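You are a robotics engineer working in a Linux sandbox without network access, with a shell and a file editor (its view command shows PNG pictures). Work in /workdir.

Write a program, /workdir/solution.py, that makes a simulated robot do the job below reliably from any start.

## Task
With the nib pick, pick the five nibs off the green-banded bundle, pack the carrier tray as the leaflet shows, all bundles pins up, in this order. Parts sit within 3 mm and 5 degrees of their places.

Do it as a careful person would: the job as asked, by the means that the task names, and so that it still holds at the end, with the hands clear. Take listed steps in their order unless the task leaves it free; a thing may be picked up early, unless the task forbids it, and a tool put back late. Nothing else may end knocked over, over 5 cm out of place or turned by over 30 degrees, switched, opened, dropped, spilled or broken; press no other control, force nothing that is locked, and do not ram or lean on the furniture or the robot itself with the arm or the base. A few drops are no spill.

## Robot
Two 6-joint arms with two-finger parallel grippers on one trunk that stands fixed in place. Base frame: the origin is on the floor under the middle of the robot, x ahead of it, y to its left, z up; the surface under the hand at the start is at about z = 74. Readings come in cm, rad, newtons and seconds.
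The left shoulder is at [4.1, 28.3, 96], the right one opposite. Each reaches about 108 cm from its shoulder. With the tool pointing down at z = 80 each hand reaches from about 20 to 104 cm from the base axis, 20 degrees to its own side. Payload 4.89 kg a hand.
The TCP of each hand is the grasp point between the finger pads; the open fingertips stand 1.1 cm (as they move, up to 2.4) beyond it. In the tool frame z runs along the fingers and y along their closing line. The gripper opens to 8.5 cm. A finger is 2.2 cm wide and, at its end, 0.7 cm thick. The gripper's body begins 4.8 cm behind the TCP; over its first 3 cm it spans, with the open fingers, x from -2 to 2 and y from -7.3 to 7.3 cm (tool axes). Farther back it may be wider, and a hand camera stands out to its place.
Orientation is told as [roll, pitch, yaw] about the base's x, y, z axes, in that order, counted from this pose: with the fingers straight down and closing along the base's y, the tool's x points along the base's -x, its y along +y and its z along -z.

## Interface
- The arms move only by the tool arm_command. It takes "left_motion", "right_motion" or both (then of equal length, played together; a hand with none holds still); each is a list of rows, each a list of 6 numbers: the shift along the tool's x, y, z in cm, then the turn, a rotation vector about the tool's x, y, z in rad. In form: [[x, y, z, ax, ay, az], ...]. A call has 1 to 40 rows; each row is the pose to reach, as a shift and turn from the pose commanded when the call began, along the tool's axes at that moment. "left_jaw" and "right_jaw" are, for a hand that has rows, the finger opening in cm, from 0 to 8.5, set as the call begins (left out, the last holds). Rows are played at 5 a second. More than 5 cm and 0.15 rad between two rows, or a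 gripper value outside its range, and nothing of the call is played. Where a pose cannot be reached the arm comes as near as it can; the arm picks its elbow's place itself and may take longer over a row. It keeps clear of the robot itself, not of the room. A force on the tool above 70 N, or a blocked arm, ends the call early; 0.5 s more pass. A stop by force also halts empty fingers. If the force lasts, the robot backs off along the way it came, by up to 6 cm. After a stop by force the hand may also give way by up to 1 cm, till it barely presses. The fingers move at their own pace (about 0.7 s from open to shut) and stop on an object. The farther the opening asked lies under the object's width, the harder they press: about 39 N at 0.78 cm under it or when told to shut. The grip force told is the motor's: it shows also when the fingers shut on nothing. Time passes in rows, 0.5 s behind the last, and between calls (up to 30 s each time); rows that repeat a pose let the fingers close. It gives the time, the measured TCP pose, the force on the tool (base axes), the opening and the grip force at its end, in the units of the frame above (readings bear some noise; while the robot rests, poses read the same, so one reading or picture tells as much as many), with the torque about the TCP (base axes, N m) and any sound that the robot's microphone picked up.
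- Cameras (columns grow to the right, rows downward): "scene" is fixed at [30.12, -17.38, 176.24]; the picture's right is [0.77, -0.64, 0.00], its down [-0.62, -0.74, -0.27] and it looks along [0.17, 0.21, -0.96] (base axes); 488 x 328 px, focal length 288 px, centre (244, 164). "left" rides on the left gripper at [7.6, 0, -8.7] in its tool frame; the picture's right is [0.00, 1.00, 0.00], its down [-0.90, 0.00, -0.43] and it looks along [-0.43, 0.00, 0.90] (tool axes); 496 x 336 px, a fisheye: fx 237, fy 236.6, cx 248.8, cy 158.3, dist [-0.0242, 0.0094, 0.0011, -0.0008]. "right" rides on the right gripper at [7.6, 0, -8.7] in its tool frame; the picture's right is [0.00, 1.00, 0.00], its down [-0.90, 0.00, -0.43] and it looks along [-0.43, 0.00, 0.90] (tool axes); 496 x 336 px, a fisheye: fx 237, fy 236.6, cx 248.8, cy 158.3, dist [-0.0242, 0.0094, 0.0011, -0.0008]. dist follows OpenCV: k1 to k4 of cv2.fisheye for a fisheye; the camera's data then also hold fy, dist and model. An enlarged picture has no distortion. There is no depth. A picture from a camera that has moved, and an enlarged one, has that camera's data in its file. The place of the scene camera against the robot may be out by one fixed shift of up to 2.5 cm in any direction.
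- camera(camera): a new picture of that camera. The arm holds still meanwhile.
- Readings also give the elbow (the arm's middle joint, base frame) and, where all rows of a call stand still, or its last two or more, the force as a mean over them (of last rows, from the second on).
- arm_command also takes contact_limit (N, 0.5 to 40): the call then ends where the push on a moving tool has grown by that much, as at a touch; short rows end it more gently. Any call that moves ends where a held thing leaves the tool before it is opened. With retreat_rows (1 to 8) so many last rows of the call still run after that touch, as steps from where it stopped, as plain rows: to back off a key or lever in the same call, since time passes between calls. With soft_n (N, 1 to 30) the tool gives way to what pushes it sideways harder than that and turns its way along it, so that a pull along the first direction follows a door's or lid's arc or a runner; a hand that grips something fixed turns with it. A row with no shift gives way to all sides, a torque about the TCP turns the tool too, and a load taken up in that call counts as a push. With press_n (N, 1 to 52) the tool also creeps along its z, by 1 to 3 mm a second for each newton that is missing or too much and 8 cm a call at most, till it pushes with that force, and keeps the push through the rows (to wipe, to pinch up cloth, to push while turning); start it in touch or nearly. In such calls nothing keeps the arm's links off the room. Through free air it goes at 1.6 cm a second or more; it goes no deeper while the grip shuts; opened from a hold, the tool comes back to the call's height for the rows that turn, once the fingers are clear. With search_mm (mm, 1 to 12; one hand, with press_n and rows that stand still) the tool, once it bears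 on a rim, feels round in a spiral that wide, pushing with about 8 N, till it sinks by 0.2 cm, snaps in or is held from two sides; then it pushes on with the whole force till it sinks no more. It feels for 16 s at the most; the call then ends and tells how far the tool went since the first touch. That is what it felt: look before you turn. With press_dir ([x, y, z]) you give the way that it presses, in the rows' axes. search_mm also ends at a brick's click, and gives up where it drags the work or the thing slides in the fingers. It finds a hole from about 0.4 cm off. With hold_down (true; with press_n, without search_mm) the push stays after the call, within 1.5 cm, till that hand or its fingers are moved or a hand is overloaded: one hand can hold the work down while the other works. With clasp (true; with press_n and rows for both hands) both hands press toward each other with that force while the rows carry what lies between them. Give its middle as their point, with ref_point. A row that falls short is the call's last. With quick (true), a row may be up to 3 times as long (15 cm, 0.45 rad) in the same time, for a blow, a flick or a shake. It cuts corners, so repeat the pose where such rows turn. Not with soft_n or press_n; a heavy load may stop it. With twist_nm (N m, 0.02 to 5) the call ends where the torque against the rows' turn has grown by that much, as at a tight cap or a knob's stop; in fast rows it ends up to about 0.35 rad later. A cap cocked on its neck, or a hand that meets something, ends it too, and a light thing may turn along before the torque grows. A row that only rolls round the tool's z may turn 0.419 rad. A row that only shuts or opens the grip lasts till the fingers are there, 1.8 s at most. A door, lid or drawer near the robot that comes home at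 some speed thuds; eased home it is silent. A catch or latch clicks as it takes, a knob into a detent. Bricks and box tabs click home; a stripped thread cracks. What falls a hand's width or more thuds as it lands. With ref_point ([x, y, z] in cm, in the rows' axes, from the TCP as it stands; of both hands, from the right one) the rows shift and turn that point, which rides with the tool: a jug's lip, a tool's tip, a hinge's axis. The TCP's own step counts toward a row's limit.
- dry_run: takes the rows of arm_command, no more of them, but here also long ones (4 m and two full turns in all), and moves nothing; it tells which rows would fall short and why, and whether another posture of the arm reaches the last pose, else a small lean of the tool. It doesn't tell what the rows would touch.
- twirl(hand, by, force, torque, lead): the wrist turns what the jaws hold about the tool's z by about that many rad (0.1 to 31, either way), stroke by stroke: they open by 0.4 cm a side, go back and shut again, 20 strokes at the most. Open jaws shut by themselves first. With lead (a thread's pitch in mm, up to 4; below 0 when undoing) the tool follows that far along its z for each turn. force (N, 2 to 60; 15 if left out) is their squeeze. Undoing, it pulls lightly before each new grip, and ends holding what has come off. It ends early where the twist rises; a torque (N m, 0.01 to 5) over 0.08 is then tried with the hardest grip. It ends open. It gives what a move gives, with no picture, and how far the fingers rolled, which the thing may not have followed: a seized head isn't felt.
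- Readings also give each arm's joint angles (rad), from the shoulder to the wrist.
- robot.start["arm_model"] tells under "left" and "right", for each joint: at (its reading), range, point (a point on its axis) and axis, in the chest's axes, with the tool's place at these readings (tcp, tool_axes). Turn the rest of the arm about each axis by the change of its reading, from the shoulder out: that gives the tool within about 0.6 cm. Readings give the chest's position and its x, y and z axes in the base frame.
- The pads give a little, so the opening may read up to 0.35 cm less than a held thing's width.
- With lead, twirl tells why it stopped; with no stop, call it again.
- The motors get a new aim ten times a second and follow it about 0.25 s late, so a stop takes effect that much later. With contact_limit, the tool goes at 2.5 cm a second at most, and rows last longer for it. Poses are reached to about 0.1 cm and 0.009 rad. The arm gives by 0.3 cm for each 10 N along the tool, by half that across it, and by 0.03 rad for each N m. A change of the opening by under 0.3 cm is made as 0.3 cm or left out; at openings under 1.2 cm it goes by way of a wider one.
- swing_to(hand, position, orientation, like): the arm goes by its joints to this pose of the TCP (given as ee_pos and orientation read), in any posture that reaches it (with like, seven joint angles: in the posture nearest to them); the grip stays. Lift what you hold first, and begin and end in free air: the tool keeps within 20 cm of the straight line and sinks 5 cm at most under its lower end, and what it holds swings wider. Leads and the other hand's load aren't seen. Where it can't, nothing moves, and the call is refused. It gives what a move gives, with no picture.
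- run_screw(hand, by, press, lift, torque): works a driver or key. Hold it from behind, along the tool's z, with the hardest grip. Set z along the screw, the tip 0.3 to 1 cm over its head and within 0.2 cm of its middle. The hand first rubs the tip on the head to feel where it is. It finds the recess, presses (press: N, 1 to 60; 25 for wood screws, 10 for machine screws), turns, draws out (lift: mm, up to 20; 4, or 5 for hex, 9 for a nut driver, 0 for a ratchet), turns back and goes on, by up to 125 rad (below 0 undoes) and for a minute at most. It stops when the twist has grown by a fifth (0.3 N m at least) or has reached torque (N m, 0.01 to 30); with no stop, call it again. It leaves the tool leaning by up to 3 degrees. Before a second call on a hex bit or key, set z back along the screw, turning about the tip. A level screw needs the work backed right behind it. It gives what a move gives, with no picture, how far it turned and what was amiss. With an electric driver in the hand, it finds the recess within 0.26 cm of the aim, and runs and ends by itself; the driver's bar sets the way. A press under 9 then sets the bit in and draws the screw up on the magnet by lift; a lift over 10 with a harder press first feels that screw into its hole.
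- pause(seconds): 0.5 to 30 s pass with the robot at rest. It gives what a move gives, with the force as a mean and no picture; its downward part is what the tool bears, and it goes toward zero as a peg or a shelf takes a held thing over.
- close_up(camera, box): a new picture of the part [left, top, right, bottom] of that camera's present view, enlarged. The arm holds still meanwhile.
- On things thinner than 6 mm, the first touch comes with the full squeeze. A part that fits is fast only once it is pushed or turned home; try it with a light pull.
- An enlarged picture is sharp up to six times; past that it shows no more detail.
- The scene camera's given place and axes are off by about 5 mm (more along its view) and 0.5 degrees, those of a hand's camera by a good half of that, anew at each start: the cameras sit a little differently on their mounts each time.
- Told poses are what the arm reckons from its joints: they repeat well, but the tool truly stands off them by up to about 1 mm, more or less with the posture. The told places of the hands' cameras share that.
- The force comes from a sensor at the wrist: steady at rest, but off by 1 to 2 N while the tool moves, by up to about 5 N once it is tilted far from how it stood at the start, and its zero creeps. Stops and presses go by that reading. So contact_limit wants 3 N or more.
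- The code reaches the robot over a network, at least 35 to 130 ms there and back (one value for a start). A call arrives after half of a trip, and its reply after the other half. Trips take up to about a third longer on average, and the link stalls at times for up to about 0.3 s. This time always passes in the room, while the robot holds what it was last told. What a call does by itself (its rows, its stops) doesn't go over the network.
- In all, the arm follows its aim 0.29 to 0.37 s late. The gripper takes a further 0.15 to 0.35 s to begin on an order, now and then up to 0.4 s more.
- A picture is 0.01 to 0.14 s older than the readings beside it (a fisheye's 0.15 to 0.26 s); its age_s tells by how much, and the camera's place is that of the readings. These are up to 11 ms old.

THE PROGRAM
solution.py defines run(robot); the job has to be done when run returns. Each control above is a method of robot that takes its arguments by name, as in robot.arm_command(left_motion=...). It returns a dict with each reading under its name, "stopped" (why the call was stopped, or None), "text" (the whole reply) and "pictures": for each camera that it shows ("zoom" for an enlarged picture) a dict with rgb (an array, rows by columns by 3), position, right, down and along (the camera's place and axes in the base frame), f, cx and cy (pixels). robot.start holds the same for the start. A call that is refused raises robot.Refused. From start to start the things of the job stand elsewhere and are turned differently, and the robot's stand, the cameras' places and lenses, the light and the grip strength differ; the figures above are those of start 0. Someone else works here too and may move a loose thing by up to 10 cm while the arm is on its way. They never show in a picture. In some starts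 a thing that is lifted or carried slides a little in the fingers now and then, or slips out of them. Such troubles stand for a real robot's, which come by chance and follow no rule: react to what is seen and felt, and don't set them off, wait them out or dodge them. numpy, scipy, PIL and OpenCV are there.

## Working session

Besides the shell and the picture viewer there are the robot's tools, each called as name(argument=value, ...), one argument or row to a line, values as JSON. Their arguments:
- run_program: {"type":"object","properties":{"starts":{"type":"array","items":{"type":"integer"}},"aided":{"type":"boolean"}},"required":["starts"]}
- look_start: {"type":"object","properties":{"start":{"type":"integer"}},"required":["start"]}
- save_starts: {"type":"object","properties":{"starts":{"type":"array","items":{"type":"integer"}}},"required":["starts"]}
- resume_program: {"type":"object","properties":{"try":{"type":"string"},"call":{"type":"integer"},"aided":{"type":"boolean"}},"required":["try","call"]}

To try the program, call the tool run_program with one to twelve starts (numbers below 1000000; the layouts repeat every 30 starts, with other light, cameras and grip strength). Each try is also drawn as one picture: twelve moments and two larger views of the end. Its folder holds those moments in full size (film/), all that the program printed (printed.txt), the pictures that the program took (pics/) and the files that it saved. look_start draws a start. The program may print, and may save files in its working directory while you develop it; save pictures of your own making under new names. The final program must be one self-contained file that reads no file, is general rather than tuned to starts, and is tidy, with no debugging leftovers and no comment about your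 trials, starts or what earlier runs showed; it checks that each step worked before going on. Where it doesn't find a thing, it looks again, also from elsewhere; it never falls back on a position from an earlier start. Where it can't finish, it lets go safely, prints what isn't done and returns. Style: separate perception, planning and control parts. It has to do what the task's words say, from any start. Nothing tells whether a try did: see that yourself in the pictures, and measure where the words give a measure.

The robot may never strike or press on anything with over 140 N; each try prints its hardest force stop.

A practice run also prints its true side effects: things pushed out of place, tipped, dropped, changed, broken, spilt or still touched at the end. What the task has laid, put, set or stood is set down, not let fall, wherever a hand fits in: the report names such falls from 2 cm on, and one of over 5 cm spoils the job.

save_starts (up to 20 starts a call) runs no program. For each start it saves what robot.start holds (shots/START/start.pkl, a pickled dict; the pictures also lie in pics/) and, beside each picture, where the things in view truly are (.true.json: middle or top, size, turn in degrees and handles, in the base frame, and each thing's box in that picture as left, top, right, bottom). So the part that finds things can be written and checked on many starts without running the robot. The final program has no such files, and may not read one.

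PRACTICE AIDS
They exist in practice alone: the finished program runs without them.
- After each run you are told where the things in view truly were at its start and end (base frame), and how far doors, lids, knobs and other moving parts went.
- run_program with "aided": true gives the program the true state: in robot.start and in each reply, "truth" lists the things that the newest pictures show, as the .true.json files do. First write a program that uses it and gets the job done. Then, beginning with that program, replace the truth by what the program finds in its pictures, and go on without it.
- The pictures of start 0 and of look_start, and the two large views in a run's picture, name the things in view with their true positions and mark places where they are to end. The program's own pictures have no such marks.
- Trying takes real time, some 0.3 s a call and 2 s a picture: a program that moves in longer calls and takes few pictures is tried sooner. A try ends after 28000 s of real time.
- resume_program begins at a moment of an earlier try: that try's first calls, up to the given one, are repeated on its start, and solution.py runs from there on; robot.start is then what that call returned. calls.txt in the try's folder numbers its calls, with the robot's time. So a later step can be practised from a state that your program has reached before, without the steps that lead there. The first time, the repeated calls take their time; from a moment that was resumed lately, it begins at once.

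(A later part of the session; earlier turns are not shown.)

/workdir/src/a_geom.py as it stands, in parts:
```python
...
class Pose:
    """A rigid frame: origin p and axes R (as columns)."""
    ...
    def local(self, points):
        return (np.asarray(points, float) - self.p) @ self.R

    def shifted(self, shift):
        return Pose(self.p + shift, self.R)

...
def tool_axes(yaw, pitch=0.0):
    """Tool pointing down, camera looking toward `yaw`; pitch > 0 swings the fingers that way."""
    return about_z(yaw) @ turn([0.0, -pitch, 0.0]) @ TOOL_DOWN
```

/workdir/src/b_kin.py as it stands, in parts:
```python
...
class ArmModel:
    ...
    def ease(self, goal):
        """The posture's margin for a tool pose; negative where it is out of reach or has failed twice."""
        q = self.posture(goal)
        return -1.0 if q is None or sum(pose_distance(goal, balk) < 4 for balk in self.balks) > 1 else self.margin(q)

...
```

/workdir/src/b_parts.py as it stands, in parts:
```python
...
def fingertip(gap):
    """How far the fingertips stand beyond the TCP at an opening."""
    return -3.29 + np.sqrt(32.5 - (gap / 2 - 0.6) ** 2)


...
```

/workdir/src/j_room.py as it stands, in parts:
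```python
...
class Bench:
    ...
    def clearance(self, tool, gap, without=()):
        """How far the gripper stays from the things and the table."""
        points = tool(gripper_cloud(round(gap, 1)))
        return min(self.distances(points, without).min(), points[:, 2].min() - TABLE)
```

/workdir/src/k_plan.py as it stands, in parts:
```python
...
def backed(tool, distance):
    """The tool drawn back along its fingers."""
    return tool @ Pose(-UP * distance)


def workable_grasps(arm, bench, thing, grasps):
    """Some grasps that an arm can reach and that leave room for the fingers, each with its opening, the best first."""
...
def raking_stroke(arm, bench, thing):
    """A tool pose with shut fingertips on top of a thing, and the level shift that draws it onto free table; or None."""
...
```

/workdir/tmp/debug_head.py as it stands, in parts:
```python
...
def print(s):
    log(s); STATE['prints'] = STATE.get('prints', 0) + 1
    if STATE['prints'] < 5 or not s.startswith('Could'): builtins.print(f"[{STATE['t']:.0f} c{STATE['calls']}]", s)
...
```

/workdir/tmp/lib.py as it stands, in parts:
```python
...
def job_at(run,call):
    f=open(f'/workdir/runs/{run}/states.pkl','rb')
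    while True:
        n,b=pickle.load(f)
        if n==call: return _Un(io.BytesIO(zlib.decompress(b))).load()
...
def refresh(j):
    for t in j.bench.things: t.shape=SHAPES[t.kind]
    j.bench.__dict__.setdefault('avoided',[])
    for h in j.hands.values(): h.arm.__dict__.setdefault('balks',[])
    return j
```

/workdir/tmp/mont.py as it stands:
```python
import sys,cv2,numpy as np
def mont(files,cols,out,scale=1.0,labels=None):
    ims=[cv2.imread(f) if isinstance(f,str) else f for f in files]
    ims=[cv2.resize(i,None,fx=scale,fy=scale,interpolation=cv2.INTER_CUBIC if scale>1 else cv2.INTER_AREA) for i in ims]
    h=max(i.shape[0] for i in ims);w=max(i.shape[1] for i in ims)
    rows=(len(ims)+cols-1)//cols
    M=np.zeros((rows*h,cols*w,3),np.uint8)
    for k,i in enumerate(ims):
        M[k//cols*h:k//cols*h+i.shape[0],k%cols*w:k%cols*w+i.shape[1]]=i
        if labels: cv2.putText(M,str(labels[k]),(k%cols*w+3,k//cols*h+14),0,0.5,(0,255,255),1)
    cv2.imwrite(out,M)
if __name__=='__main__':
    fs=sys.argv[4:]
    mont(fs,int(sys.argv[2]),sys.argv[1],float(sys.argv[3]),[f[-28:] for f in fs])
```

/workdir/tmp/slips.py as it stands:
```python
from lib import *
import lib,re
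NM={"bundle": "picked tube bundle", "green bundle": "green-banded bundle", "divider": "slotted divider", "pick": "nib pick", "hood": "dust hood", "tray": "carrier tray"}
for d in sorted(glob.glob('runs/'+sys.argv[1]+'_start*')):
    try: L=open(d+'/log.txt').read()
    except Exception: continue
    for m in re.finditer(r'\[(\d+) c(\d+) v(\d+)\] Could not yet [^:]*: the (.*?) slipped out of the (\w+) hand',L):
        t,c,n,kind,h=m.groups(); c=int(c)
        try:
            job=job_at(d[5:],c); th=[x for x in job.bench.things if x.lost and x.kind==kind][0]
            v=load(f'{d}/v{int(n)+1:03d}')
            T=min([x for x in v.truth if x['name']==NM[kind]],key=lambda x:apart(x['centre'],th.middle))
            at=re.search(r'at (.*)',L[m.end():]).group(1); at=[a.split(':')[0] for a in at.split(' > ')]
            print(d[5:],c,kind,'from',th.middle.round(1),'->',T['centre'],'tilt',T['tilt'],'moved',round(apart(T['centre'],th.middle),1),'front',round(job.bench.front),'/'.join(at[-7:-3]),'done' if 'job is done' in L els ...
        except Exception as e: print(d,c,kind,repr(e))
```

run_program(
  starts=[106,107,108,109,110,111,112,113,114,115,116,135],
  aided=true,
)

```text
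start 106: the program ran to its end; ended at 1039 s after 522 calls; force stops 0; side effects: none; picture: runs/027_start106/film.png
truly, at the start (base frame, cm): nib pick middle [63.0, -1.2, 75.7], turned -90.0 degrees; green-banded bundle middle [64.4, 11.1, 76.0], turned -164.0 degrees; carrier tray middle [83.9, 2.7, 76.2], turned 80.0 degrees; slotted divider middle [81.9, 30.1, 76.3], turned -90.0 degrees; slotted divider middle [85.3, 29.0, 76.3], turned -90.0 degrees; slotted divider middle [88.7, 29.0, 76.3], turned -90.0 degrees; slotted divider middle [92.1, 29.0, 76.3], turned -90.0 degrees; picked tube bundle middle [63.7, 37.2, 76.3], turned -85.0 degrees; picked tube bundle middle [71.5, 37.4, 77.7], turned -49.0 degrees; picked tube bundle middle [63.9, 26.8, 76.3], turned 82.0 degrees; picked tube bundle middle [71.7, 26.9, 76.3], turned -92.0 degrees; picked tube bundle middle [62.5, -23.4, 77.7], turned 69.0 degrees; picked tube bundle middle [70.3, -23.4, 76.3], turned 92.0 degrees; picked tube bundle middle [62.4, -33.7, 76.3], turned -88.0 degrees; picked tube bundle middle [70.3, -33.8, 77.7], turned -171.0 degrees; dust hood middle [88.1, -24.2, 77.2], turned -103.0 degrees
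truly, at the end (base frame, cm): nib pick middle [63.0, -1.2, 75.7], turned -90.0 degrees; green-banded bundle middle [78.8, 1.4, 77.8], turned -60.0 degrees; carrier tray middle [78.8, 1.2, 76.2], turned 79.0 degrees; slotted divider middle [81.3, 0.8, 76.3], turned 79.0 degrees; slotted divider middle [76.4, 1.7, 76.3], turned 79.0 degrees; slotted divider middle [79.3, 3.7, 76.3], turned 169.0 degrees; slotted divider middle [78.3, -1.2, 76.3], turned 170.0 degrees; picked tube bundle middle [79.7, 6.3, 77.8], turned -60.0 degrees; picked tube bundle middle [74.9, 7.1, 77.8], turned -110.0 degrees; picked tube bundle middle [84.7, 5.4, 77.8], turned -60.0 degrees; picked tube bundle middle [73.8, 2.4, 77.8], turned -58.0 degrees; picked tube bundle middle [83.0, -4.7, 77.8], turned 99.0 degrees; picked tube bundle middle [83.7, 0.1, 77.8], turned 30.0 degrees; picked tube bundle middle [72.9, -2.8, 77.8], turned 31.0 degrees; picked tube bundle middle [78.1, -3.7, 77.8], turned -141.0 degrees; dust hood middle [78.9, 1.3, 80.5], turned -101.0 degrees
[1039 c522] The job is done.
[1039 c522] real 1894 cpu 69

start 107: the program ran to its end; ended at 1084 s after 517 calls; force stops 0; side effects: none; picture: runs/027_start107/film.png
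truly, at the start (base frame, cm): nib pick middle [68.0, -11.2, 75.7], turned -90.0 degrees; green-banded bundle middle [67.9, 4.0, 76.0], turned 136.0 degrees; carrier tray middle [88.3, -6.9, 76.2], turned -96.0 degrees; slotted divider middle [86.9, 19.0, 76.3], turned -90.0 degrees; slotted divider middle [90.3, 18.8, 76.3], turned -91.0 degrees; slotted divider middle [93.7, 19.0, 76.3], turned -90.0 degrees; slotted divider middle [97.1, 19.0, 76.3], turned -90.0 degrees; picked tube bundle middle [70.4, 30.8, 76.3], turned -96.0 degrees; picked tube bundle middle [78.0, 29.3, 77.7], turned -61.0 degrees; picked tube bundle middle [68.4, 20.6, 76.3], turned 71.0 degrees; picked tube bundle middle [76.1, 19.1, 76.3], turned -103.0 degrees; picked tube bundle middle [71.6, -31.6, 77.7], turned 54.0 degrees; picked tube bundle middle [79.2, -33.7, 76.3], turned 77.0 degrees; picked tube bundle middle [68.9, -41.6, 76.3], turned -103.0 degrees; picked tube bundle middle [76.5, -43.7, 77.7], turned 174.0 degrees; dust hood middle [97.2, -29.7, 77.2], turned -89.0 degrees
truly, at the end (base frame, cm): nib pick middle [67.9, -11.2, 75.7], turned -90.0 degrees; green-banded bundle middle [78.3, -1.0, 77.8], turned -57.0 degrees; carrier tray middle [78.3, -1.0, 76.2], turned -82.0 degrees; slotted divider middle [80.8, -0.6, 76.3], turned 98.0 degrees; slotted divider middle [75.8, -1.4, 76.3], turned 98.0 degrees; slotted divider middle [77.9, 1.5, 76.3], turned -172.0 degrees; slotted divider middle [78.7, -3.5, 76.3], turned -172.0 degrees; picked tube bundle middle [72.5, 3.2, 77.8], turned -30.0 degrees; picked tube bundle middle [82.5, 4.8, 77.8], turned -91.0 degrees; picked tube bundle middle [77.4, 4.0, 77.8], turned -29.0 degrees; picked tube bundle middle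 [83.1, -0.3, 77.8], turned -30.0 degrees; picked tube bundle middle [79.0, -6.1, 77.8], turned 114.0 degrees; picked tube bundle middle [73.3, -1.8, 77.8], turned 60.0 degrees; picked tube bundle middle [83.8, -5.3, 77.8], turned 58.0 degrees; picked tube bundle middle [74.0, -6.7, 77.8], turned -125.0 degrees; dust hood middle [78.2, -1.1, 80.5], turned -82.0 degrees
[1084 c517] The job is done.
[1084 c517] real 1962 cpu 72

start 108: the program ran to its end; ended at 1032 s after 528 calls; force stops 0; side effects: none; picture: runs/027_start108/film.png
truly, at the start (base frame, cm): nib pick middle [58.0, -6.2, 75.7], turned -90.0 degrees; green-banded bundle middle [63.8, 7.1, 76.0], turned -170.0 degrees; carrier tray middle [81.1, -4.9, 76.2], turned -71.0 degrees; slotted divider middle [90.7, 19.5, 75.9], turned -94.0 degrees; slotted divider middle [80.3, 24.0, 76.3], turned -90.0 degrees; slotted divider middle [83.7, 24.0, 76.3], turned -90.0 degrees; slotted divider middle [87.1, 24.0, 76.3], turned -90.0 degrees; picked tube bundle middle [57.8, 30.6, 76.3], turned -78.0 degrees; picked tube bundle middle [65.5, 31.7, 77.7], turned -43.0 degrees; picked tube bundle middle [59.1, 20.3, 76.3], turned 89.0 degrees; picked tube bundle middle [66.9, 21.3, 76.3], turned -85.0 degrees; picked tube bundle middle [59.2, -28.7, 77.7], turned 69.0 degrees; picked tube bundle middle [67.0, -28.8, 76.3], turned 92.0 degrees; picked tube bundle middle [59.1, -39.0, 76.3], turned -88.0 degrees; picked tube bundle middle [66.9, -39.1, 77.7], turned -171.0 degrees; dust hood middle [84.1, -29.8, 77.2], turned 81.0 degrees
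truly, at the end (base frame, cm): nib pick middle [58.0, -6.1, 75.7], turned -90.0 degrees; green-banded bundle middle [78.0, -3.4, 77.8], turned -33.0 degrees; carrier tray middle [77.9, -3.4, 76.2], turned -71.0 degrees; slotted divider middle [77.1, -1.0, 76.3], turned -161.0 degrees; slotted divider middle [78.7, -5.7, 76.3], turned -161.0 degrees; slotted divider middle [80.3, -2.6, 76.3], turned 109.0 degrees; slotted divider middle [75.6, -4.2, 76.3], turned 109.0 degrees; picked tube bundle middle [76.2, 1.4, 77.8], turned -30.0 degrees; picked tube bundle middle [81.0, 3.1, 77.8], turned -73.0 degrees; picked tube bundle middle [71.6, -0.3, 77.8], turned -30.0 degrees; picked tube bundle middle [82.5, -1.6, 77.8], turned -28.0 degrees; picked tube bundle middle [79.5, -8.1, 77.8], turned 130.0 degrees; picked tube bundle middle [73.2, -5.1, 77.8], turned 61.0 degrees; picked tube bundle middle [84.2, -6.6, 77.8], turned 62.0 degrees; picked tube bundle middle [74.8, -9.6, 77.8], turned -112.0 degrees; dust hood middle [77.9, -3.3, 80.5], turned 109.0 degrees
[778 c401] Could not yet pack the eight other bundles: the fingers met something on their way to the bundle.
[1032 c528] The job is done.
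[1032 c528] real 1881 cpu 77

start 109: the program ran to its end; ended at 1103 s after 534 calls; force stops 0; side effects: none; picture: runs/027_start109/film.png
truly, at the start (base frame, cm): nib pick middle [68.0, -1.2, 75.7], turned -90.0 degrees; green-banded bundle middle [68.4, 13.2, 76.0], turned 160.0 degrees; carrier tray middle [97.4, 0.3, 76.2], turned 1.0 degrees; slotted divider middle [85.6, 27.7, 75.9], turned -90.0 degrees; slotted divider middle [101.8, 26.1, 75.9], turned -107.0 degrees; slotted divider middle [93.7, 29.0, 76.3], turned -90.0 degrees; slotted divider middle [97.1, 29.0, 76.3], turned -90.0 degrees; picked tube bundle middle [69.4, 39.5, 76.3], turned -86.0 degrees; picked tube bundle middle [77.1, 39.5, 77.7], turned -50.0 degrees; picked tube bundle middle [69.3, 29.1, 76.3], turned 81.0 degrees; picked tube bundle middle [77.1, 29.0, 76.3], turned -93.0 degrees; picked tube bundle middle [70.1, -17.9, 77.7], turned 69.0 degrees; picked tube bundle middle [77.9, -17.9, 76.3], turned 92.0 degrees; picked tube bundle middle [70.0, -28.3, 76.3], turned -88.0 degrees; picked tube bundle middle [77.9, -28.3, 77.7], turned -171.0 degrees; dust hood middle [95.3, -22.6, 77.2], turned -88.0 degrees
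truly, at the end (base frame, cm): 
[768 c375] Could not yet pack the eight other bundles: the bundle is not where it was.
[1103 c534] The job is done.
[1103 c534] real 1955 cpu 83

start 110: the program ran to its end; ended at 1031 s after 522 calls; force stops 0; side effects: none; picture: runs/027_start110/film.png
truly, at the start (base frame, cm): nib pick middle [53.0, -16.2, 75.7], turned -90.0 degrees; green-banded bundle middle [51.9, -3.5, 76.0], turned 135.0 degrees; carrier tray middle [76.5, -14.8, 76.2], turned 52.0 degrees; slotted divider middle [68.9, 13.8, 75.9], turned -93.0 degrees; slotted divider middle [75.3, 14.0, 76.3], turned -90.0 degrees; slotted divider middle [78.7, 14.0, 76.3], turned -90.0 degrees; slotted divider middle [82.1, 14.0, 76.3], turned -90.0 degrees; picked tube bundle middle [52.6, 21.0, 76.3], turned -87.0 degrees; picked tube bundle middle [60.4, 20.8, 77.7], turned -52.0 degrees; picked tube bundle middle [52.3, 10.6, 76.3], turned 80.0 degrees; picked tube bundle middle [60.1, 10.4, 76.3], turned -94.0 degrees; picked tube bundle middle [53.5, -38.5, 77.7], turned 73.0 degrees; picked tube bundle middle [61.3, -38.1, 76.3], turned 96.0 degrees; picked tube bundle middle [54.0, -48.8, 76.3], turned -84.0 degrees; picked tube bundle middle [61.8, -48.4, 77.7], turned -167.0 degrees; dust hood middle [82.6, -43.8, 77.2], turned -8.0 degrees
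truly, at the end (base frame, cm): nib pick middle [52.9, -16.2, 75.7], turned -90.0 degrees; green-banded bundle middle [70.5, -10.0, 77.8], turned -89.0 degrees; carrier tray middle [70.5, -10.1, 76.2], turned 52.0 degrees; slotted divider middle [72.4, -11.6, 76.3], turned 52.0 degrees; slotted divider middle [68.5, -8.6, 76.3], turned -128.0 degrees; slotted divider middle [72.1, -8.1, 76.3], turned -38.0 degrees; slotted divider middle [69.0, -12.0, 76.3], turned -38.0 degrees; picked tube bundle middle [66.6, -6.9, 77.8], turned -90.0 degrees; picked tube bundle middle [69.5, -3.0, 77.8], turned -51.0 degrees; picked tube bundle middle [73.5, -6.2, 77.8], turned 1.0 degrees; picked tube bundle middle [77.4, -9.3, 77.8], turned 0.0 degrees; picked tube bundle middle [71.3, -17.3, 77.8], turned 73.0 degrees; picked tube bundle middle [63.4, -11.0, 77.8], turned 0.0 degrees; picked tube bundle middle [74.4, -13.3, 77.8], turned 1.0 degrees; picked tube bundle middle [67.5, -14.0, 77.8], turned -167.0 degrees; dust hood middle [70.5, -10.1, 80.5], turned 52.0 degrees
[836 c430] Could not yet pack the eight other bundles: the bundle is not where it was.
[1031 c522] The job is done.
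[1031 c522] real 1898 cpu 76

start 111: the program ran to its end; ended at 1068 s after 510 calls; force stops 0; side effects: none; picture: runs/027_start111/film.png
truly, at the start (base frame, cm): nib pick middle [48.0, -6.2, 75.7], turned -90.0 degrees; green-banded bundle middle [53.9, 2.7, 76.0], turned 169.0 degrees; carrier tray middle [75.3, 4.3, 76.2], turned 18.0 degrees; slotted divider middle [66.9, 24.0, 76.3], turned -90.0 degrees; slotted divider middle [70.3, 24.0, 76.3], turned -90.0 degrees; slotted divider middle [73.7, 24.0, 76.3], turned -90.0 degrees; slotted divider middle [77.1, 24.0, 76.3], turned -90.0 degrees; picked tube bundle middle [48.6, 34.5, 76.3], turned -83.0 degrees; picked tube bundle middle [56.3, 34.8, 77.7], turned -48.0 degrees; picked tube bundle middle [48.9, 24.1, 76.3], turned 84.0 degrees; picked tube bundle middle [56.7, 24.4, 76.3], turned -90.0 degrees; picked tube bundle middle [48.6, -25.0, 77.7], turned 79.0 degrees; picked tube bundle middle [56.3, -23.8, 76.3], turned 102.0 degrees; picked tube bundle middle [50.2, -35.2, 76.3], turned -78.0 degrees; picked tube bundle middle [57.9, -34.0, 77.7], turned -161.0 degrees; dust hood middle [76.9, -16.5, 77.2], turned 90.0 degrees
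truly, at the end (base frame, cm): nib pick middle [48.0, -6.2, 75.7], turned -90.0 degrees; green-banded bundle middle [75.2, 4.2, 77.8], turned -27.0 degrees; carrier tray middle [75.2, 4.2, 76.2], turned 18.0 degrees; slotted divider middle [76.0, 1.8, 76.3], turned -162.0 degrees; slotted divider middle [74.5, 6.6, 76.3], turned -162.0 degrees; slotted divider middle [77.6, 5.0, 76.3], turned -72.0 degrees; slotted divider middle [72.9, 3.4, 76.3], turned -72.0 degrees; picked tube bundle middle [73.6, 9.1, 77.8], turned 28.0 degrees; picked tube bundle middle [78.5, 10.6, 77.8], turned -79.0 degrees; picked tube bundle middle [68.9, 7.4, 77.8], turned 0.0 degrees; picked tube bundle middle [79.9, 5.8, 77.8], turned -30.0 degrees; picked tube bundle middle [76.8, -0.6, 77.8], turned 139.0 degrees; picked tube bundle middle [70.4, 2.5, 77.8], turned 61.0 degrees; picked tube bundle middle [81.5, 0.9, 77.8], turned 30.0 degrees; picked tube bundle middle [72.0, -2.0, 77.8], turned -101.0 degrees; dust hood middle [75.3, 4.2, 80.5], turned 108.0 degrees
[468 c238] Could not yet fit the dividers: the divider is not where it was.
[1068 c510] The job is done.
[1068 c510] real 1939 cpu 130

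start 112: the program ran to its end; ended at 943 s after 330 calls; force stops 0; side effects: none; picture: runs/027_start112/film.png
truly, at the start (base frame, cm): nib pick middle [58.0, -1.2, 75.7], turned -90.0 degrees; green-banded bundle middle [56.2, 9.3, 76.0], turned -178.0 degrees; carrier tray middle [76.8, 2.3, 76.2], turned 10.0 degrees; slotted divider middle [76.9, 29.0, 76.3], turned -90.0 degrees; slotted divider middle [80.3, 29.0, 76.3], turned -90.0 degrees; slotted divider middle [83.7, 29.0, 76.3], turned -90.0 degrees; slotted divider middle [87.1, 29.0, 76.3], turned -90.0 degrees; picked tube bundle middle [59.9, 38.5, 76.3], turned -83.0 degrees; picked tube bundle middle [67.6, 39.0, 77.7], turned -47.0 degrees; picked tube bundle middle [60.4, 28.2, 76.3], turned 85.0 degrees; picked tube bundle middle [68.2, 28.5, 76.3], turned -90.0 degrees; picked tube bundle middle [63.4, -22.2, 77.7], turned 70.0 degrees; picked tube bundle middle [71.3, -22.0, 76.3], turned 93.0 degrees; picked tube bundle middle [63.5, -32.5, 76.3], turned -87.0 degrees; picked tube bundle middle [71.4, -32.4, 77.7], turned -170.0 degrees; dust hood middle [89.1, -21.7, 77.2], turned 177.0 degrees
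truly, at the end (base frame, cm): nib pick middle [58.1, -1.2, 75.7], turned -90.0 degrees; green-banded bundle middle [63.9, 15.4, 77.4], turned 0.0 degrees; carrier tray middle [76.8, 2.3, 76.2], turned 10.0 degrees; slotted divider middle [77.2, -0.2, 76.3], turned -170.0 degrees; slotted divider middle [76.4, 4.7, 76.3], turned -170.0 degrees; slotted divider middle [79.3, 2.7, 76.3], turned 100.0 degrees; slotted divider middle [89.2, 32.1, 75.2], turned -96.0 degrees; picked tube bundle middle [59.9, 38.5, 76.3], turned -83.0 degrees; picked tube bundle middle [67.6, 39.0, 77.7], turned -47.0 degrees; picked tube bundle middle [60.4, 28.2, 76.3], turned 85.0 degrees; picked tube bundle middle [68.2, 28.5, 76.3], turned -90.0 degrees; picked tube bundle middle [63.4, -22.2, 77.7], turned 70.0 degrees; picked tube bundle middle [71.3, -22.0, 76.3], turned 93.0 degrees; picked tube bundle middle [63.5, -32.5, 76.3], turned -87.0 degrees; picked tube bundle middle [71.4, -32.4, 77.7], turned -170.0 degrees; dust hood middle [89.1, -21.7, 77.2], turned 177.0 degrees
[494 c252] Could not yet fit the dividers: the divider slipped out of the left hand.
[560 c265] Could not yet fit the dividers: the divider had to be drawn free.
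[579 c273] Could not yet fit the dividers: there is no way to draw the divider free.
[625 c281] Could not yet fit the dividers: there is no way to draw the divider free.
[943 c330] Not done: fit the dividers; put the green bundle in the middle; pack the eight other bundles; fit the hood; leave the pick on its rest
[943 c330] real 2036 cpu 609

start 113: the program ran to its end; ended at 1069 s after 534 calls; force stops 0; side effects: none; picture: runs/027_start113/film.png
truly, at the start (base frame, cm): nib pick middle [48.0, -11.2, 75.7], turned -90.0 degrees; green-banded bundle middle [47.6, -0.1, 76.0], turned 180.0 degrees; carrier tray middle [67.8, -5.9, 76.2], turned -170.0 degrees; slotted divider middle [66.9, 19.0, 76.3], turned -90.0 degrees; slotted divider middle [70.3, 19.0, 76.3], turned -90.0 degrees; slotted divider middle [73.7, 19.0, 76.3], turned -90.0 degrees; slotted divider middle [77.1, 19.0, 76.3], turned -90.0 degrees; picked tube bundle middle [48.9, 25.0, 76.3], turned -82.0 degrees; picked tube bundle middle [56.7, 25.6, 77.7], turned -46.0 degrees; picked tube bundle middle [49.6, 14.6, 76.3], turned 86.0 degrees; picked tube bundle middle [57.4, 15.2, 76.3], turned -89.0 degrees; picked tube bundle middle [48.6, -32.8, 77.7], turned 64.0 degrees; picked tube bundle middle [56.4, -33.6, 76.3], turned 87.0 degrees; picked tube bundle middle [47.5, -43.1, 76.3], turned -93.0 degrees; picked tube bundle middle [55.4, -43.9, 77.7], turned -176.0 degrees; dust hood middle [75.8, -36.0, 77.2], turned 73.0 degrees
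truly, at the end (base frame, cm): nib pick middle [48.0, -11.2, 75.7], turned -90.0 degrees; green-banded bundle middle [67.6, -5.7, 77.8], turned -32.0 degrees; carrier tray middle [67.7, -5.9, 76.2], turned -170.0 degrees; slotted divider middle [68.1, -8.3, 76.3], turned 10.0 degrees; slotted divider middle [67.2, -3.4, 76.3], turned 10.0 degrees; slotted divider middle [70.1, -5.4, 76.3], turned 100.0 degrees; slotted divider middle [65.2, -6.4, 76.3], turned 100.0 degrees; picked tube bundle middle [66.7, -0.9, 77.8], turned 1.0 degrees; picked tube bundle middle [71.7, 0.1, 77.8], turned -76.0 degrees; picked tube bundle middle [61.8, -1.8, 77.8], turned -28.0 degrees; picked tube bundle middle [72.5, -4.9, 77.8], turned -32.0 degrees; picked tube bundle middle [63.6, -11.6, 77.8], turned 124.0 degrees; picked tube bundle middle [62.6, -6.8, 77.8], turned 30.0 degrees; picked tube bundle middle [73.4, -9.8, 77.8], turned 0.0 degrees; picked tube bundle middle [68.6, -10.7, 77.8], turned -116.0 degrees; dust hood middle [67.7, -5.9, 80.5], turned 100.0 degrees
[154 c67] Could not yet pick the nibs off the green bundle: the green bundle is not where it was.
[1069 c534] The job is done.
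[1069 c534] real 1933 cpu 74

start 114: the program ran to its end; ended at 1023 s after 515 calls; force stops 0; side effects: none; picture: runs/027_start114/film.png
truly, at the start (base frame, cm): nib pick middle [48.0, -16.2, 75.7], turned -90.0 degrees; green-banded bundle middle [49.6, -3.6, 76.0], turned 154.0 degrees; carrier tray middle [71.2, -10.1, 76.2], turned -162.0 degrees; slotted divider middle [66.9, 14.0, 76.3], turned -90.0 degrees; slotted divider middle [81.8, 10.1, 75.9], turned -97.0 degrees; slotted divider middle [73.7, 14.0, 76.3], turned -90.0 degrees; slotted divider middle [77.1, 14.0, 76.3], turned -90.0 degrees; picked tube bundle middle [49.5, 21.5, 76.3], turned -87.0 degrees; picked tube bundle middle [57.3, 21.3, 77.7], turned -52.0 degrees; picked tube bundle middle [49.2, 11.1, 76.3], turned 80.0 degrees; picked tube bundle middle [57.0, 10.9, 76.3], turned -94.0 degrees; picked tube bundle middle [51.6, -34.9, 77.7], turned 67.0 degrees; picked tube bundle middle [59.4, -35.3, 76.3], turned 90.0 degrees; picked tube bundle middle [51.1, -45.2, 76.3], turned -90.0 degrees; picked tube bundle middle [58.9, -45.6, 77.7], turned -173.0 degrees; dust hood middle [80.4, -44.4, 77.2], turned -171.0 degrees
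truly, at the end (base frame, cm): nib pick middle [47.9, -16.0, 75.7], turned -90.0 degrees; green-banded bundle middle [71.1, -10.0, 77.8], turned -30.0 degrees; carrier tray middle [71.2, -10.1, 76.2], turned -162.0 degrees; slotted divider middle [72.0, -12.5, 76.3], turned 18.0 degrees; slotted divider middle [70.4, -7.7, 76.3], turned 18.0 degrees; slotted divider middle [73.6, -9.3, 76.3], turned 109.0 degrees; slotted divider middle [68.9, -10.9, 76.3], turned 109.0 degrees; picked tube bundle middle [64.8, -6.9, 77.8], turned -30.0 degrees; picked tube bundle middle [74.4, -3.7, 77.8], turned -81.0 degrees; picked tube bundle middle [69.6, -5.3, 77.8], turned -31.0 degrees; picked tube bundle middle [75.9, -8.4, 77.8], turned -29.0 degrees; picked tube bundle middle [72.8, -15.0, 77.8], turned 127.0 degrees; picked tube bundle middle [66.5, -11.8, 77.8], turned 60.0 degrees; picked tube bundle middle [77.5, -13.3, 77.8], turned 1.0 degrees; picked tube bundle middle [68.1, -16.4, 77.8], turned -113.0 degrees; dust hood middle [71.3, -10.1, 80.5], turned -162.0 degrees
[1023 c515] The job is done.
[1023 c515] real 1849 cpu 78

start 115: the program ran to its end; ended at 1026 s after 523 calls; force stops 0; side effects: none; picture: runs/027_start115/film.png
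truly, at the start (base frame, cm): nib pick middle [48.0, -16.2, 75.7], turned -90.0 degrees; green-banded bundle middle [54.9, -4.6, 76.0], turned 166.0 degrees; carrier tray middle [70.4, -10.3, 76.2], turned -180.0 degrees; slotted divider middle [66.9, 14.0, 76.3], turned -90.0 degrees; slotted divider middle [70.3, 14.0, 76.3], turned -90.0 degrees; slotted divider middle [73.7, 14.0, 76.3], turned -90.0 degrees; slotted divider middle [77.1, 14.0, 76.3], turned -90.0 degrees; picked tube bundle middle [49.4, 21.8, 76.3], turned -86.0 degrees; picked tube bundle middle [57.1, 21.8, 77.7], turned -51.0 degrees; picked tube bundle middle [49.2, 11.4, 76.3], turned 81.0 degrees; picked tube bundle middle [57.0, 11.3, 76.3], turned -93.0 degrees; picked tube bundle middle [50.8, -33.6, 77.7], turned 59.0 degrees; picked tube bundle middle [58.4, -35.1, 76.3], turned 81.0 degrees; picked tube bundle middle [48.7, -43.7, 76.3], turned -99.0 degrees; picked tube bundle middle [56.4, -45.3, 77.7], turned 179.0 degrees; dust hood middle [83.7, -43.9, 77.2], turned 91.0 degrees
truly, at the end (base frame, cm): nib pick middle [48.0, -16.2, 75.7], turned -90.0 degrees; green-banded bundle middle [70.5, -10.2, 77.8], turned -45.0 degrees; carrier tray middle [70.5, -10.3, 76.2], turned -180.0 degrees; slotted divider middle [70.5, -12.8, 76.3], turned -180.0 degrees; slotted divider middle [70.5, -7.8, 76.3], turned 0.0 degrees; slotted divider middle [73.0, -10.3, 76.3], turned -90.0 degrees; slotted divider middle [68.0, -10.4, 76.3], turned -90.0 degrees; picked tube bundle middle [65.4, -5.3, 77.8], turned -16.0 degrees; picked tube bundle middle [75.6, -5.3, 77.8], turned -99.0 degrees; picked tube bundle middle [70.4, -5.2, 77.8], turned -45.0 degrees; picked tube bundle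 middle [75.4, -10.2, 77.8], turned -46.0 degrees; picked tube bundle middle [65.5, -15.5, 77.8], turned 103.0 degrees; picked tube bundle middle [65.3, -10.4, 77.8], turned 45.0 degrees; picked tube bundle middle [75.4, -15.3, 77.8], turned -15.0 degrees; picked tube bundle middle [70.5, -15.2, 77.8], turned -137.0 degrees; dust hood middle [70.5, -10.3, 80.5], turned 90.0 degrees
[964 c493] Could not yet fit the hood: the fingers did not close on the hood.
[1026 c523] The job is done.
[1026 c523] real 1850 cpu 71

start 116: the program ran to its end; ended at 1116 s after 531 calls; force stops 0; side effects: none; picture: runs/027_start116/film.png
truly, at the start (base frame, cm): nib pick middle [68.0, -1.2, 75.7], turned -90.0 degrees; green-banded bundle middle [69.6, 11.6, 76.0], turned -169.0 degrees; carrier tray middle [89.8, 5.6, 76.2], turned 165.0 degrees; slotted divider middle [86.9, 29.0, 76.3], turned -90.0 degrees; slotted divider middle [90.3, 29.0, 76.3], turned -90.0 degrees; slotted divider middle [93.7, 29.0, 76.3], turned -90.0 degrees; slotted divider middle [97.1, 29.0, 76.3], turned -90.0 degrees; picked tube bundle middle [70.4, 38.3, 76.3], turned -84.0 degrees; picked tube bundle middle [78.2, 38.6, 77.7], turned -48.0 degrees; picked tube bundle middle [70.8, 27.9, 76.3], turned 83.0 degrees; picked tube bundle middle [78.6, 28.1, 76.3], turned -91.0 degrees; picked tube bundle middle [67.0, -20.8, 77.7], turned 72.0 degrees; picked tube bundle middle [74.8, -20.5, 76.3], turned 95.0 degrees; picked tube bundle middle [67.4, -31.2, 76.3], turned -85.0 degrees; picked tube bundle middle [75.3, -30.9, 77.7], turned -168.0 degrees; dust hood middle [94.7, -18.3, 77.2], turned -63.0 degrees
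truly, at the end (base frame, cm): nib pick middle [68.0, -1.3, 75.7], turned -90.0 degrees; green-banded bundle middle [80.1, -0.4, 77.8], turned -46.0 degrees; carrier tray middle [80.1, -0.4, 76.2], turned 179.0 degrees; slotted divider middle [82.7, -0.4, 76.3], turned 90.0 degrees; slotted divider middle [77.6, -0.3, 76.3], turned 89.0 degrees; slotted divider middle [80.1, 2.1, 76.3], turned 179.0 degrees; slotted divider middle [80.2, -2.9, 76.3], turned 179.0 degrees; picked tube bundle middle [80.1, 4.7, 77.8], turned -46.0 degrees; picked tube bundle middle [75.3, 4.7, 77.8], turned -95.0 degrees; picked tube bundle middle [85.1, 4.6, 77.8], turned -46.0 degrees; picked tube bundle middle [75.2, -0.4, 77.8], turned -45.0 degrees; picked tube bundle middle [75.1, -5.4, 77.8], turned 117.0 degrees; picked tube bundle middle [85.0, -0.6, 77.8], turned 43.0 degrees; picked tube bundle middle [85.1, -5.4, 77.8], turned 48.0 degrees; picked tube bundle middle [80.2, -5.3, 77.8], turned -123.0 degrees; dust hood middle [80.2, -0.4, 80.5], turned -91.0 degrees
[1116 c531] The job is done.
[1116 c531] real 1994 cpu 77

start 135: the program ran to its end; ended at 1191 s after 565 calls; force stops 0; side effects: none; picture: runs/027_start135/film.png
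truly, at the start (base frame, cm): nib pick middle [58.0, -16.2, 75.7], turned -90.0 degrees; green-banded bundle middle [59.2, -5.0, 76.0], turned 174.0 degrees; carrier tray middle [76.6, -7.4, 76.2], turned 130.0 degrees; slotted divider middle [73.5, 14.6, 74.1], turned -91.0 degrees; slotted divider middle [80.3, 14.0, 76.3], turned -90.0 degrees; slotted divider middle [83.7, 14.0, 76.3], turned -90.0 degrees; slotted divider middle [87.1, 14.0, 76.3], turned -90.0 degrees; picked tube bundle middle [59.0, 28.1, 76.3], turned -92.0 degrees; picked tube bundle middle [66.7, 27.2, 77.7], turned -57.0 degrees; picked tube bundle middle [57.8, 17.8, 76.3], turned 75.0 degrees; picked tube bundle middle [65.6, 16.8, 76.3], turned -99.0 degrees; picked tube bundle middle [56.8, -37.9, 77.7], turned 71.0 degrees; picked tube bundle middle [64.6, -37.6, 76.3], turned 94.0 degrees; picked tube bundle middle [57.0, -48.2, 76.3], turned -86.0 degrees; picked tube bundle middle [64.9, -48.0, 77.7], turned -169.0 degrees; dust hood middle [82.6, -39.2, 77.2], turned -81.0 degrees
truly, at the end (base frame, cm): nib pick middle [58.0, -16.2, 75.7], turned -90.0 degrees; green-banded bundle middle [76.5, -5.9, 77.8], turned 1.0 degrees; carrier tray middle [76.6, -5.8, 76.2], turned 131.0 degrees; slotted divider middle [78.3, -7.7, 76.3], turned -139.0 degrees; slotted divider middle [75.0, -4.0, 76.3], turned 41.0 degrees; slotted divider middle [78.6, -4.2, 76.3], turned -49.0 degrees; slotted divider middle [74.8, -7.5, 76.3], turned -49.0 degrees; picked tube bundle middle [80.3, -2.6, 77.8], turned -3.0 degrees; picked tube bundle middle [77.1, 1.3, 77.8], turned -58.0 degrees; picked tube bundle middle [73.2, -2.1, 77.8], turned 2.0 degrees; picked tube bundle middle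 [69.5, -5.4, 77.8], turned -1.0 degrees; picked tube bundle middle [76.0, -13.0, 77.8], turned 71.0 degrees; picked tube bundle middle [83.6, -6.4, 77.8], turned -1.0 degrees; picked tube bundle middle [79.8, -9.6, 77.8], turned -1.0 degrees; picked tube bundle middle [72.9, -9.1, 77.8], turned -169.0 degrees; dust hood middle [76.7, -5.9, 80.5], turned -49.0 degrees
[1191 c565] The job is done.
[1191 c565] real 2098 cpu 71
```

```bash
cd /workdir; grep -vE "refit|change|view|  at " runs/027_start112/log.txt | cut -c1-190 | awk '/slipped out of the left/{f=1} f' | head -24; echo; tail -12 runs/027_start109/log.txt | cut -c1-170; ls runs/027_start109/film | head -20
```

```text
[494 c252 v63] Could not yet fit the dividers: the divider slipped out of the left hand.
[512 c260 v67] fallen divider [89.26  32.449 75.284] 53.0 0.65 0.95
[512 c260 v67] fallen divider [89.259 32.449 75.285] 53.0 0.66 0.95
[512 c260 v67] round divider LEVEL STEREO [89.3 32.4 75.3] t53 (err 0.08 t53) [89.3 32.4 75.3] t53 (err 0.08 t53)
[512 c260 v67] level 0 perched []
[512 c260 v67] looked for divider [85.643 25.88  76.   ] 0.0 [([89.3, 32.4, 75.3], 1)]
[512 c260 v67] rake [89.259 32.449 77.665] [-0.016 -6.     0.   ]
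[551 c263 v67]    reply left stopped in row 10 (left hand): CONTACT [-0.051 -0.021 -1.265] [ 1.1 -0.5  0. ] 0.0 []
[560 c265 v67] Could not yet fit the dividers: the divider had to be drawn free.
[579 c273 v71] fallen divider [89.31  32.128 75.159] 56.0 0.56 0.93
[579 c273 v71] fallen divider [89.31  32.129 75.16 ] 56.0 0.55 0.93
[579 c273 v71] round divider LEVEL STEREO [89.3 32.1 75.2] t56 (err 0.12 t55) [89.3 32.1 75.2] t56 (err 0.12 t55)
[579 c273 v71] level 0 perched []
[579 c273 v71] looked for divider [89.243 26.449 76.   ] 0.0 [([89.3, 32.1, 75.2], 1)]
[579 c273 v71] Could not yet fit the dividers: there is no way to draw the divider free.
[625 c281 v75] fallen divider [89.297 32.073 75.173] 56.0 0.55 0.94
[625 c281 v75] fallen divider [89.297 32.073 75.173] 56.0 0.55 0.94
[625 c281 v75] round divider LEVEL [87.4 32.7 76.1] t0 (err 2.10 t55) STEREO [89.3 32.1 75.2] t56 (err 0.10 t55) [89.3 32.1 75.2] t56 (err 0.10 t55)
[625 c281 v75] level 0 perched []
[625 c281 v75] looked for divider [89.31  32.128 76.   ] 0.0 [([89.3, 32.1, 75.2], 1)]
[625 c281 v75] Could not yet fit the dividers: there is no way to draw the divider free.
[672 c289 v79] fallen divider [89.268 32.065 75.229] 56.0 0.54 0.94
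[672 c289 v79] fallen divider [89.268 32.065 75.229] 56.0 0.54 0.94
[672 c289 v79] round divider LEVEL [87.3 31.8 76.1] t0 (err 2.11 t55) STEREO [89.3 32.1 75.2] t56 (err 0.08 t55) [89.3 32.1 75.2] t56 (err 0.08 t55)

[1077 c523 v129] refit_held hood 0.92
[1077 c523 v129]   seen hood [79.32  0.33 82.71] change [-0.02  0.01  0.07] [-0.  -0.   0.1] vs truth [ 0.02  0.03 -3.19] yaw 0.7/-89.0 tilt 0.1/0
[1084 c525 v129]    reply right stopped in row 26 (right hand): CONTACT [-0.176  0.036 -0.982] [ 0.1 -0.7  1.4] 2.59 []
[1084 c525 v129] inserted 0.14
[1084 c525 v129] lowered hood 0.14
[1095 c530 v129]    reply right stopped in row 16 (right hand): CONTACT [-0.203 -0.005 -0.856] [-0.2 -0.2  2. ] 0.0 []
[1095 c530 v129] pressed 0.06
[1097 c531 v129] STEP leave the pick on its rest
[1099 c533 v130] refit pick 0.98
[1099 c533 v130]   seen pick [67.99 -1.17 75.7 ] change [-0.01  0.04  0.  ] [ 0.   0.  -0.1] 
[1103 c534 v130] The job is done.
[1103 c534 v130] real 1955 cpu 83
00_0s.png
01_43s.png
02_78s.png
03_130s.png
04_201s.png
05_276s.png
06_346s.png
07_480s.png
08_659s.png
09_861s.png
10_954s.png
11_1103s.png
```

View /workdir/runs/027_start109/film.png

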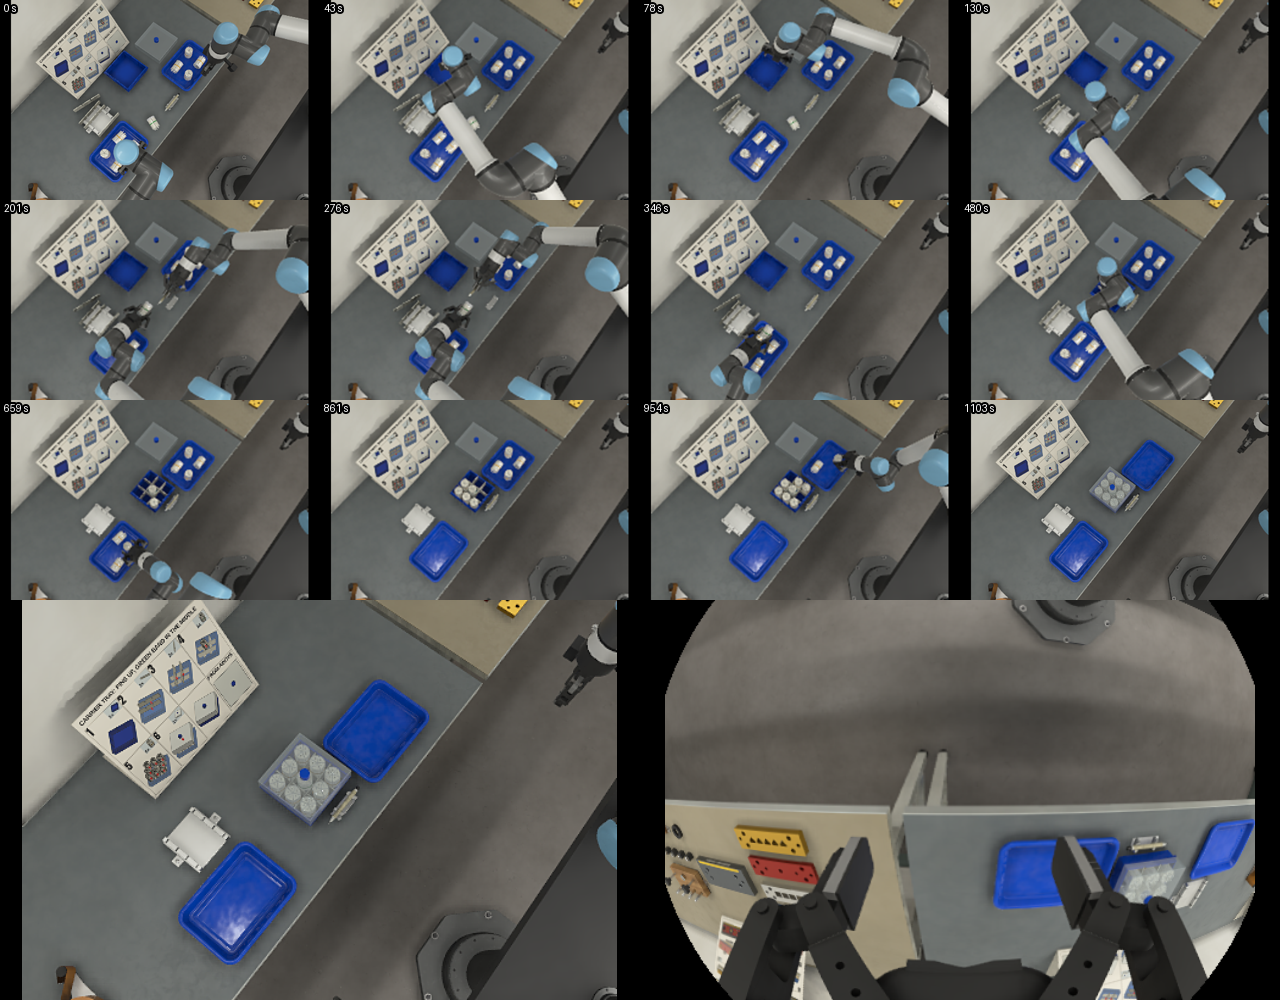

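```bash
cd /workdir && rm -f tmp/o.png; grep -E "^\[4[6-9][0-9]" runs/027_start112/log.txt | cut -c1-200 | tail -7; cat tmp/vv.py | head -12; python3 tmp/vv.py 027_start112 64 65 67 68 69 71 && ls tmp/o.png; python3 tmp/slips.py 027 2>&1 | tail -8 | cut -c1-200
```

```text
[475 c244 v62] take divider [87.289 29.065 76.1  ] [87.289 29.065 78.593] [ 0.  0. -1.] 1.85
[483 c247 v63] refit divider 0.94
[483 c247 v63]   seen divider [87.15 29.   76.3 ] change [-0.14 -0.06  0.2 ] [0. 0. 0.] vs truth [0.05 0.   0.  ] yaw 89.8/-90.0 tilt 0.0/180
[490 c250 v63] gap 0.28
[494 c252 v63]    reply left stopped in row 5 (left hand): the held thing left the tool; the commanded pose is now the measured one [-0.345 16.591  0.086] [ 1.3  1.1 -0.2] 0.0 []
[494 c252 v63] Could not yet fit the dividers: the divider slipped out of the left hand.
[494 c252 v63]   at persist:2666 > pack_dividers:2760 > seat:2514 > hover:2500 > travel:2063 > fly:2047 > follow:2032 > play:2010 > feel_load:2019
# vv.py RUN n n n ... : montage of views
from lib import *
d='runs/'+sys.argv[1]; ims=[]
for a in sys.argv[2:]:
    if '_' in a: d='runs/'+a; continue
    v=load(f'{d}/v{int(a):03d}'); im=cv2.resize(bgr(v.rgb),(440,440),interpolation=cv2.INTER_AREA); cv2.putText(im,d[-2:]+':'+a,(4,16),0,.55,(0,255,255),2); ims.append(im)
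while len(ims)%3: ims.append(np.zeros_like(ims[0]))
cv2.imwrite('tmp/o.png',np.vstack([np.hstack(ims[i:i+3]) for i in range(0,len(ims),3)]))
tmp/o.png
027_start112 252 divider from [85.6 25.9 84.4] -> [89.2, 32.5, 75.3] tilt 53 moved 7.5 front 53 seat/hover/travel/fly FAILED
```

View /workdir/tmp/o.png

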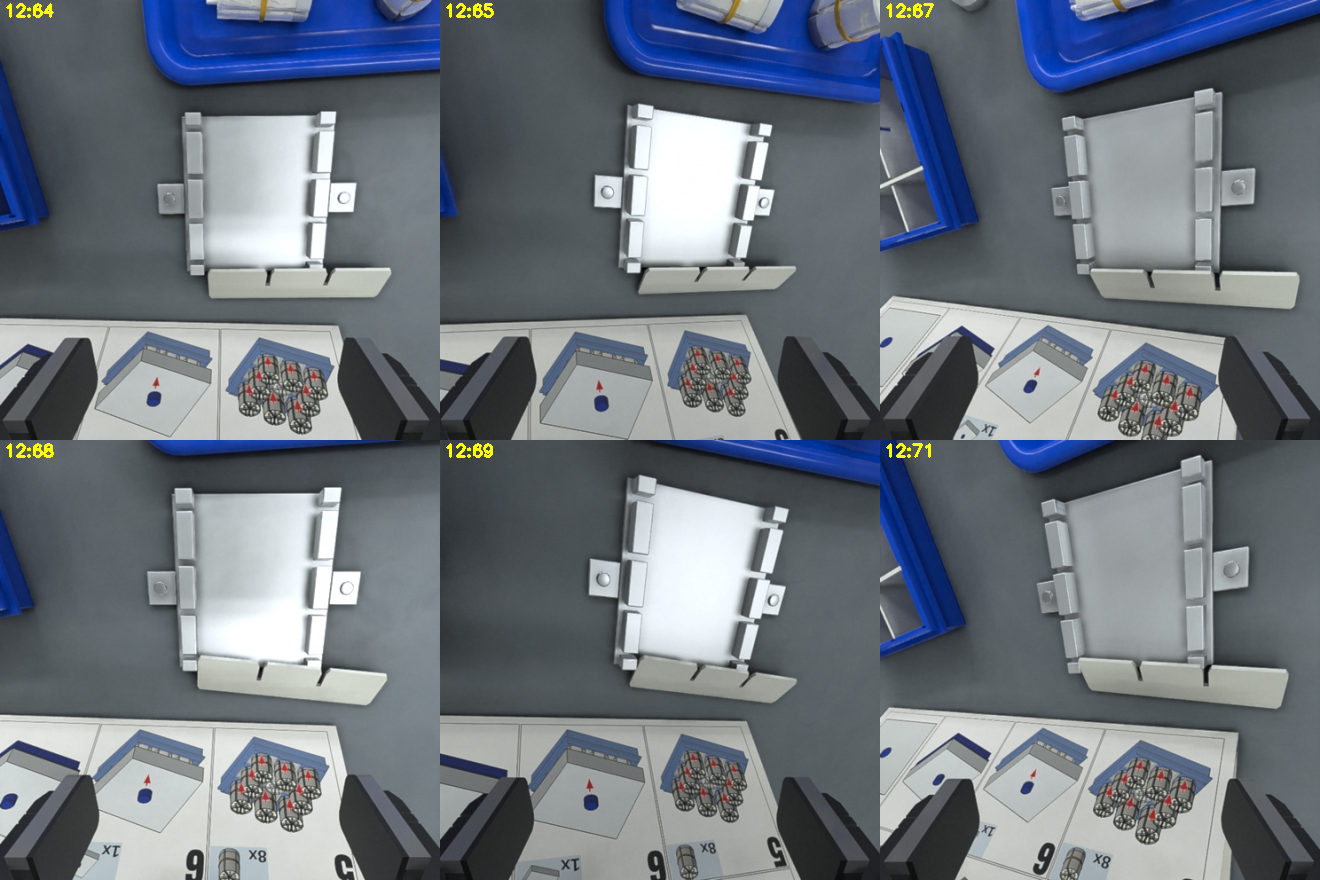

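```bash
cd /workdir && cat > tmp/t12.py <<'EOF'
from lib import *
import time
for call in (260,273):
    j=refresh(job_at('027_start112',call)); b=j.bench; t=[t for t in b.all('divider') if t.askew][0]; arm=j.hands['left'].arm; t.lost=False
    print(t.pose.p, t.pose.R.round(2).tolist(), 'rack',b.one('rack').pose.p, 'foot',np.interp([20,26,32,38,44],*b.backdrop))
    t0=time.time(); G=workable_grasps(arm,b,t,askew_divider_grasps); print(len(G),[(t.pose.local(g[0].p).round(1).tolist(),g[0].R[:,2].round(2).tolist(),round(g[1],2)) for g in G[:3]],round(time.time()-t0,1))
    K=raking_stroke(arm,b,t); print('rake',K and (K[0].p,K[1]))
    for sh in ([0,0,0],[2,0,0],[4,0,0],[0,6,0],[2,4,0]):
        o=[]
        for flip in (0,np.pi,np.pi/2,-np.pi/2):
            tool=backed(Pose(t.pose.p+sh,tool_axes(t.pose.yaw+flip)),fingertip(0.)); o.append((round(arm.ease(tool),2),round(b.clearance(tool.shifted(UP*.2),0.,[t]),2)))
        print(sh,o)
EOF
python3 tmp/t12.py
```

```text
[89.259 32.449 75.285] [[0.0, -0.6, -0.8], [1.0, -0.0, 0.0], [-0.0, -0.8, 0.6]] rack [82.189 29.084 74.   ] foot [92.7 90.9 90.9 91.2 99.4]
0 [] 0.3
rake (array([89.259, 32.449, 77.665]), array([-0.016, -6.   ,  0.   ]))
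[0, 0, 0] [(np.float64(0.72), np.float64(0.15)), (np.float64(0.72), np.float64(0.15)), (np.float64(-0.04), np.float64(-1.53)), (np.float64(0.72), np.float64(-0.04))]
[2, 0, 0] [(np.float64(0.6), np.float64(-1.66)), (np.float64(0.6), np.float64(-1.66)), (np.float64(-0.04), np.float64(-3.34)), (np.float64(0.6), np.float64(-0.7))]
[4, 0, 0] [(np.float64(0.47), np.float64(-3.47)), (np.float64(0.47), np.float64(-3.47)), (np.float64(-0.04), np.float64(-5.16)), (np.float64(0.47), np.float64(-2.51))]
[0, 6, 0] [(np.float64(0.74), np.float64(0.43)), (np.float64(0.74), np.float64(0.43)), (np.float64(0.03), np.float64(-1.26)), (np.float64(0.74), np.float64(1.39))]
[2, 4, 0] [(np.float64(0.62), np.float64(-1.65)), (np.float64(0.62), np.float64(-1.65)), (np.float64(0.01), np.float64(-3.34)), (np.float64(0.62), np.float64(-0.47))]
[89.31  32.128 75.159] [[-0.1, 0.56, -0.82], [-0.99, -0.05, 0.08], [0.0, 0.83, 0.56]] rack [82.189 29.084 74.   ] foot [92.7 90.9 90.9 91.2 99.4]
0 [] 0.3
rake None
[0, 0, 0] [(np.float64(0.71), np.float64(-0.09)), (np.float64(0.71), np.float64(-0.09)), (np.float64(0.71), np.float64(-0.05)), (np.float64(0.06), np.float64(-1.71))]
[2, 0, 0] [(np.float64(0.59), np.float64(-1.9)), (np.float64(0.59), np.float64(-1.9)), (np.float64(0.59), np.float64(-0.85)), (np.float64(0.05), np.float64(-3.52))]
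[4, 0, 0] [(np.float64(0.46), np.float64(-3.71)), (np.float64(0.46), np.float64(-3.71)), (np.float64(0.46), np.float64(-2.67)), (np.float64(0.05), np.float64(-5.33))]
[0, 6, 0] [(np.float64(0.74), np.float64(0.19)), (np.float64(0.74), np.float64(0.19)), (np.float64(0.74), np.float64(1.23)), (np.float64(0.13), np.float64(-1.43))]
[2, 4, 0] [(np.float64(0.62), np.float64(-1.73)), (np.float64(0.62), np.float64(-1.73)), (np.float64(0.62), np.float64(-0.73)), (np.float64(0.1), np.float64(-3.36))]
```

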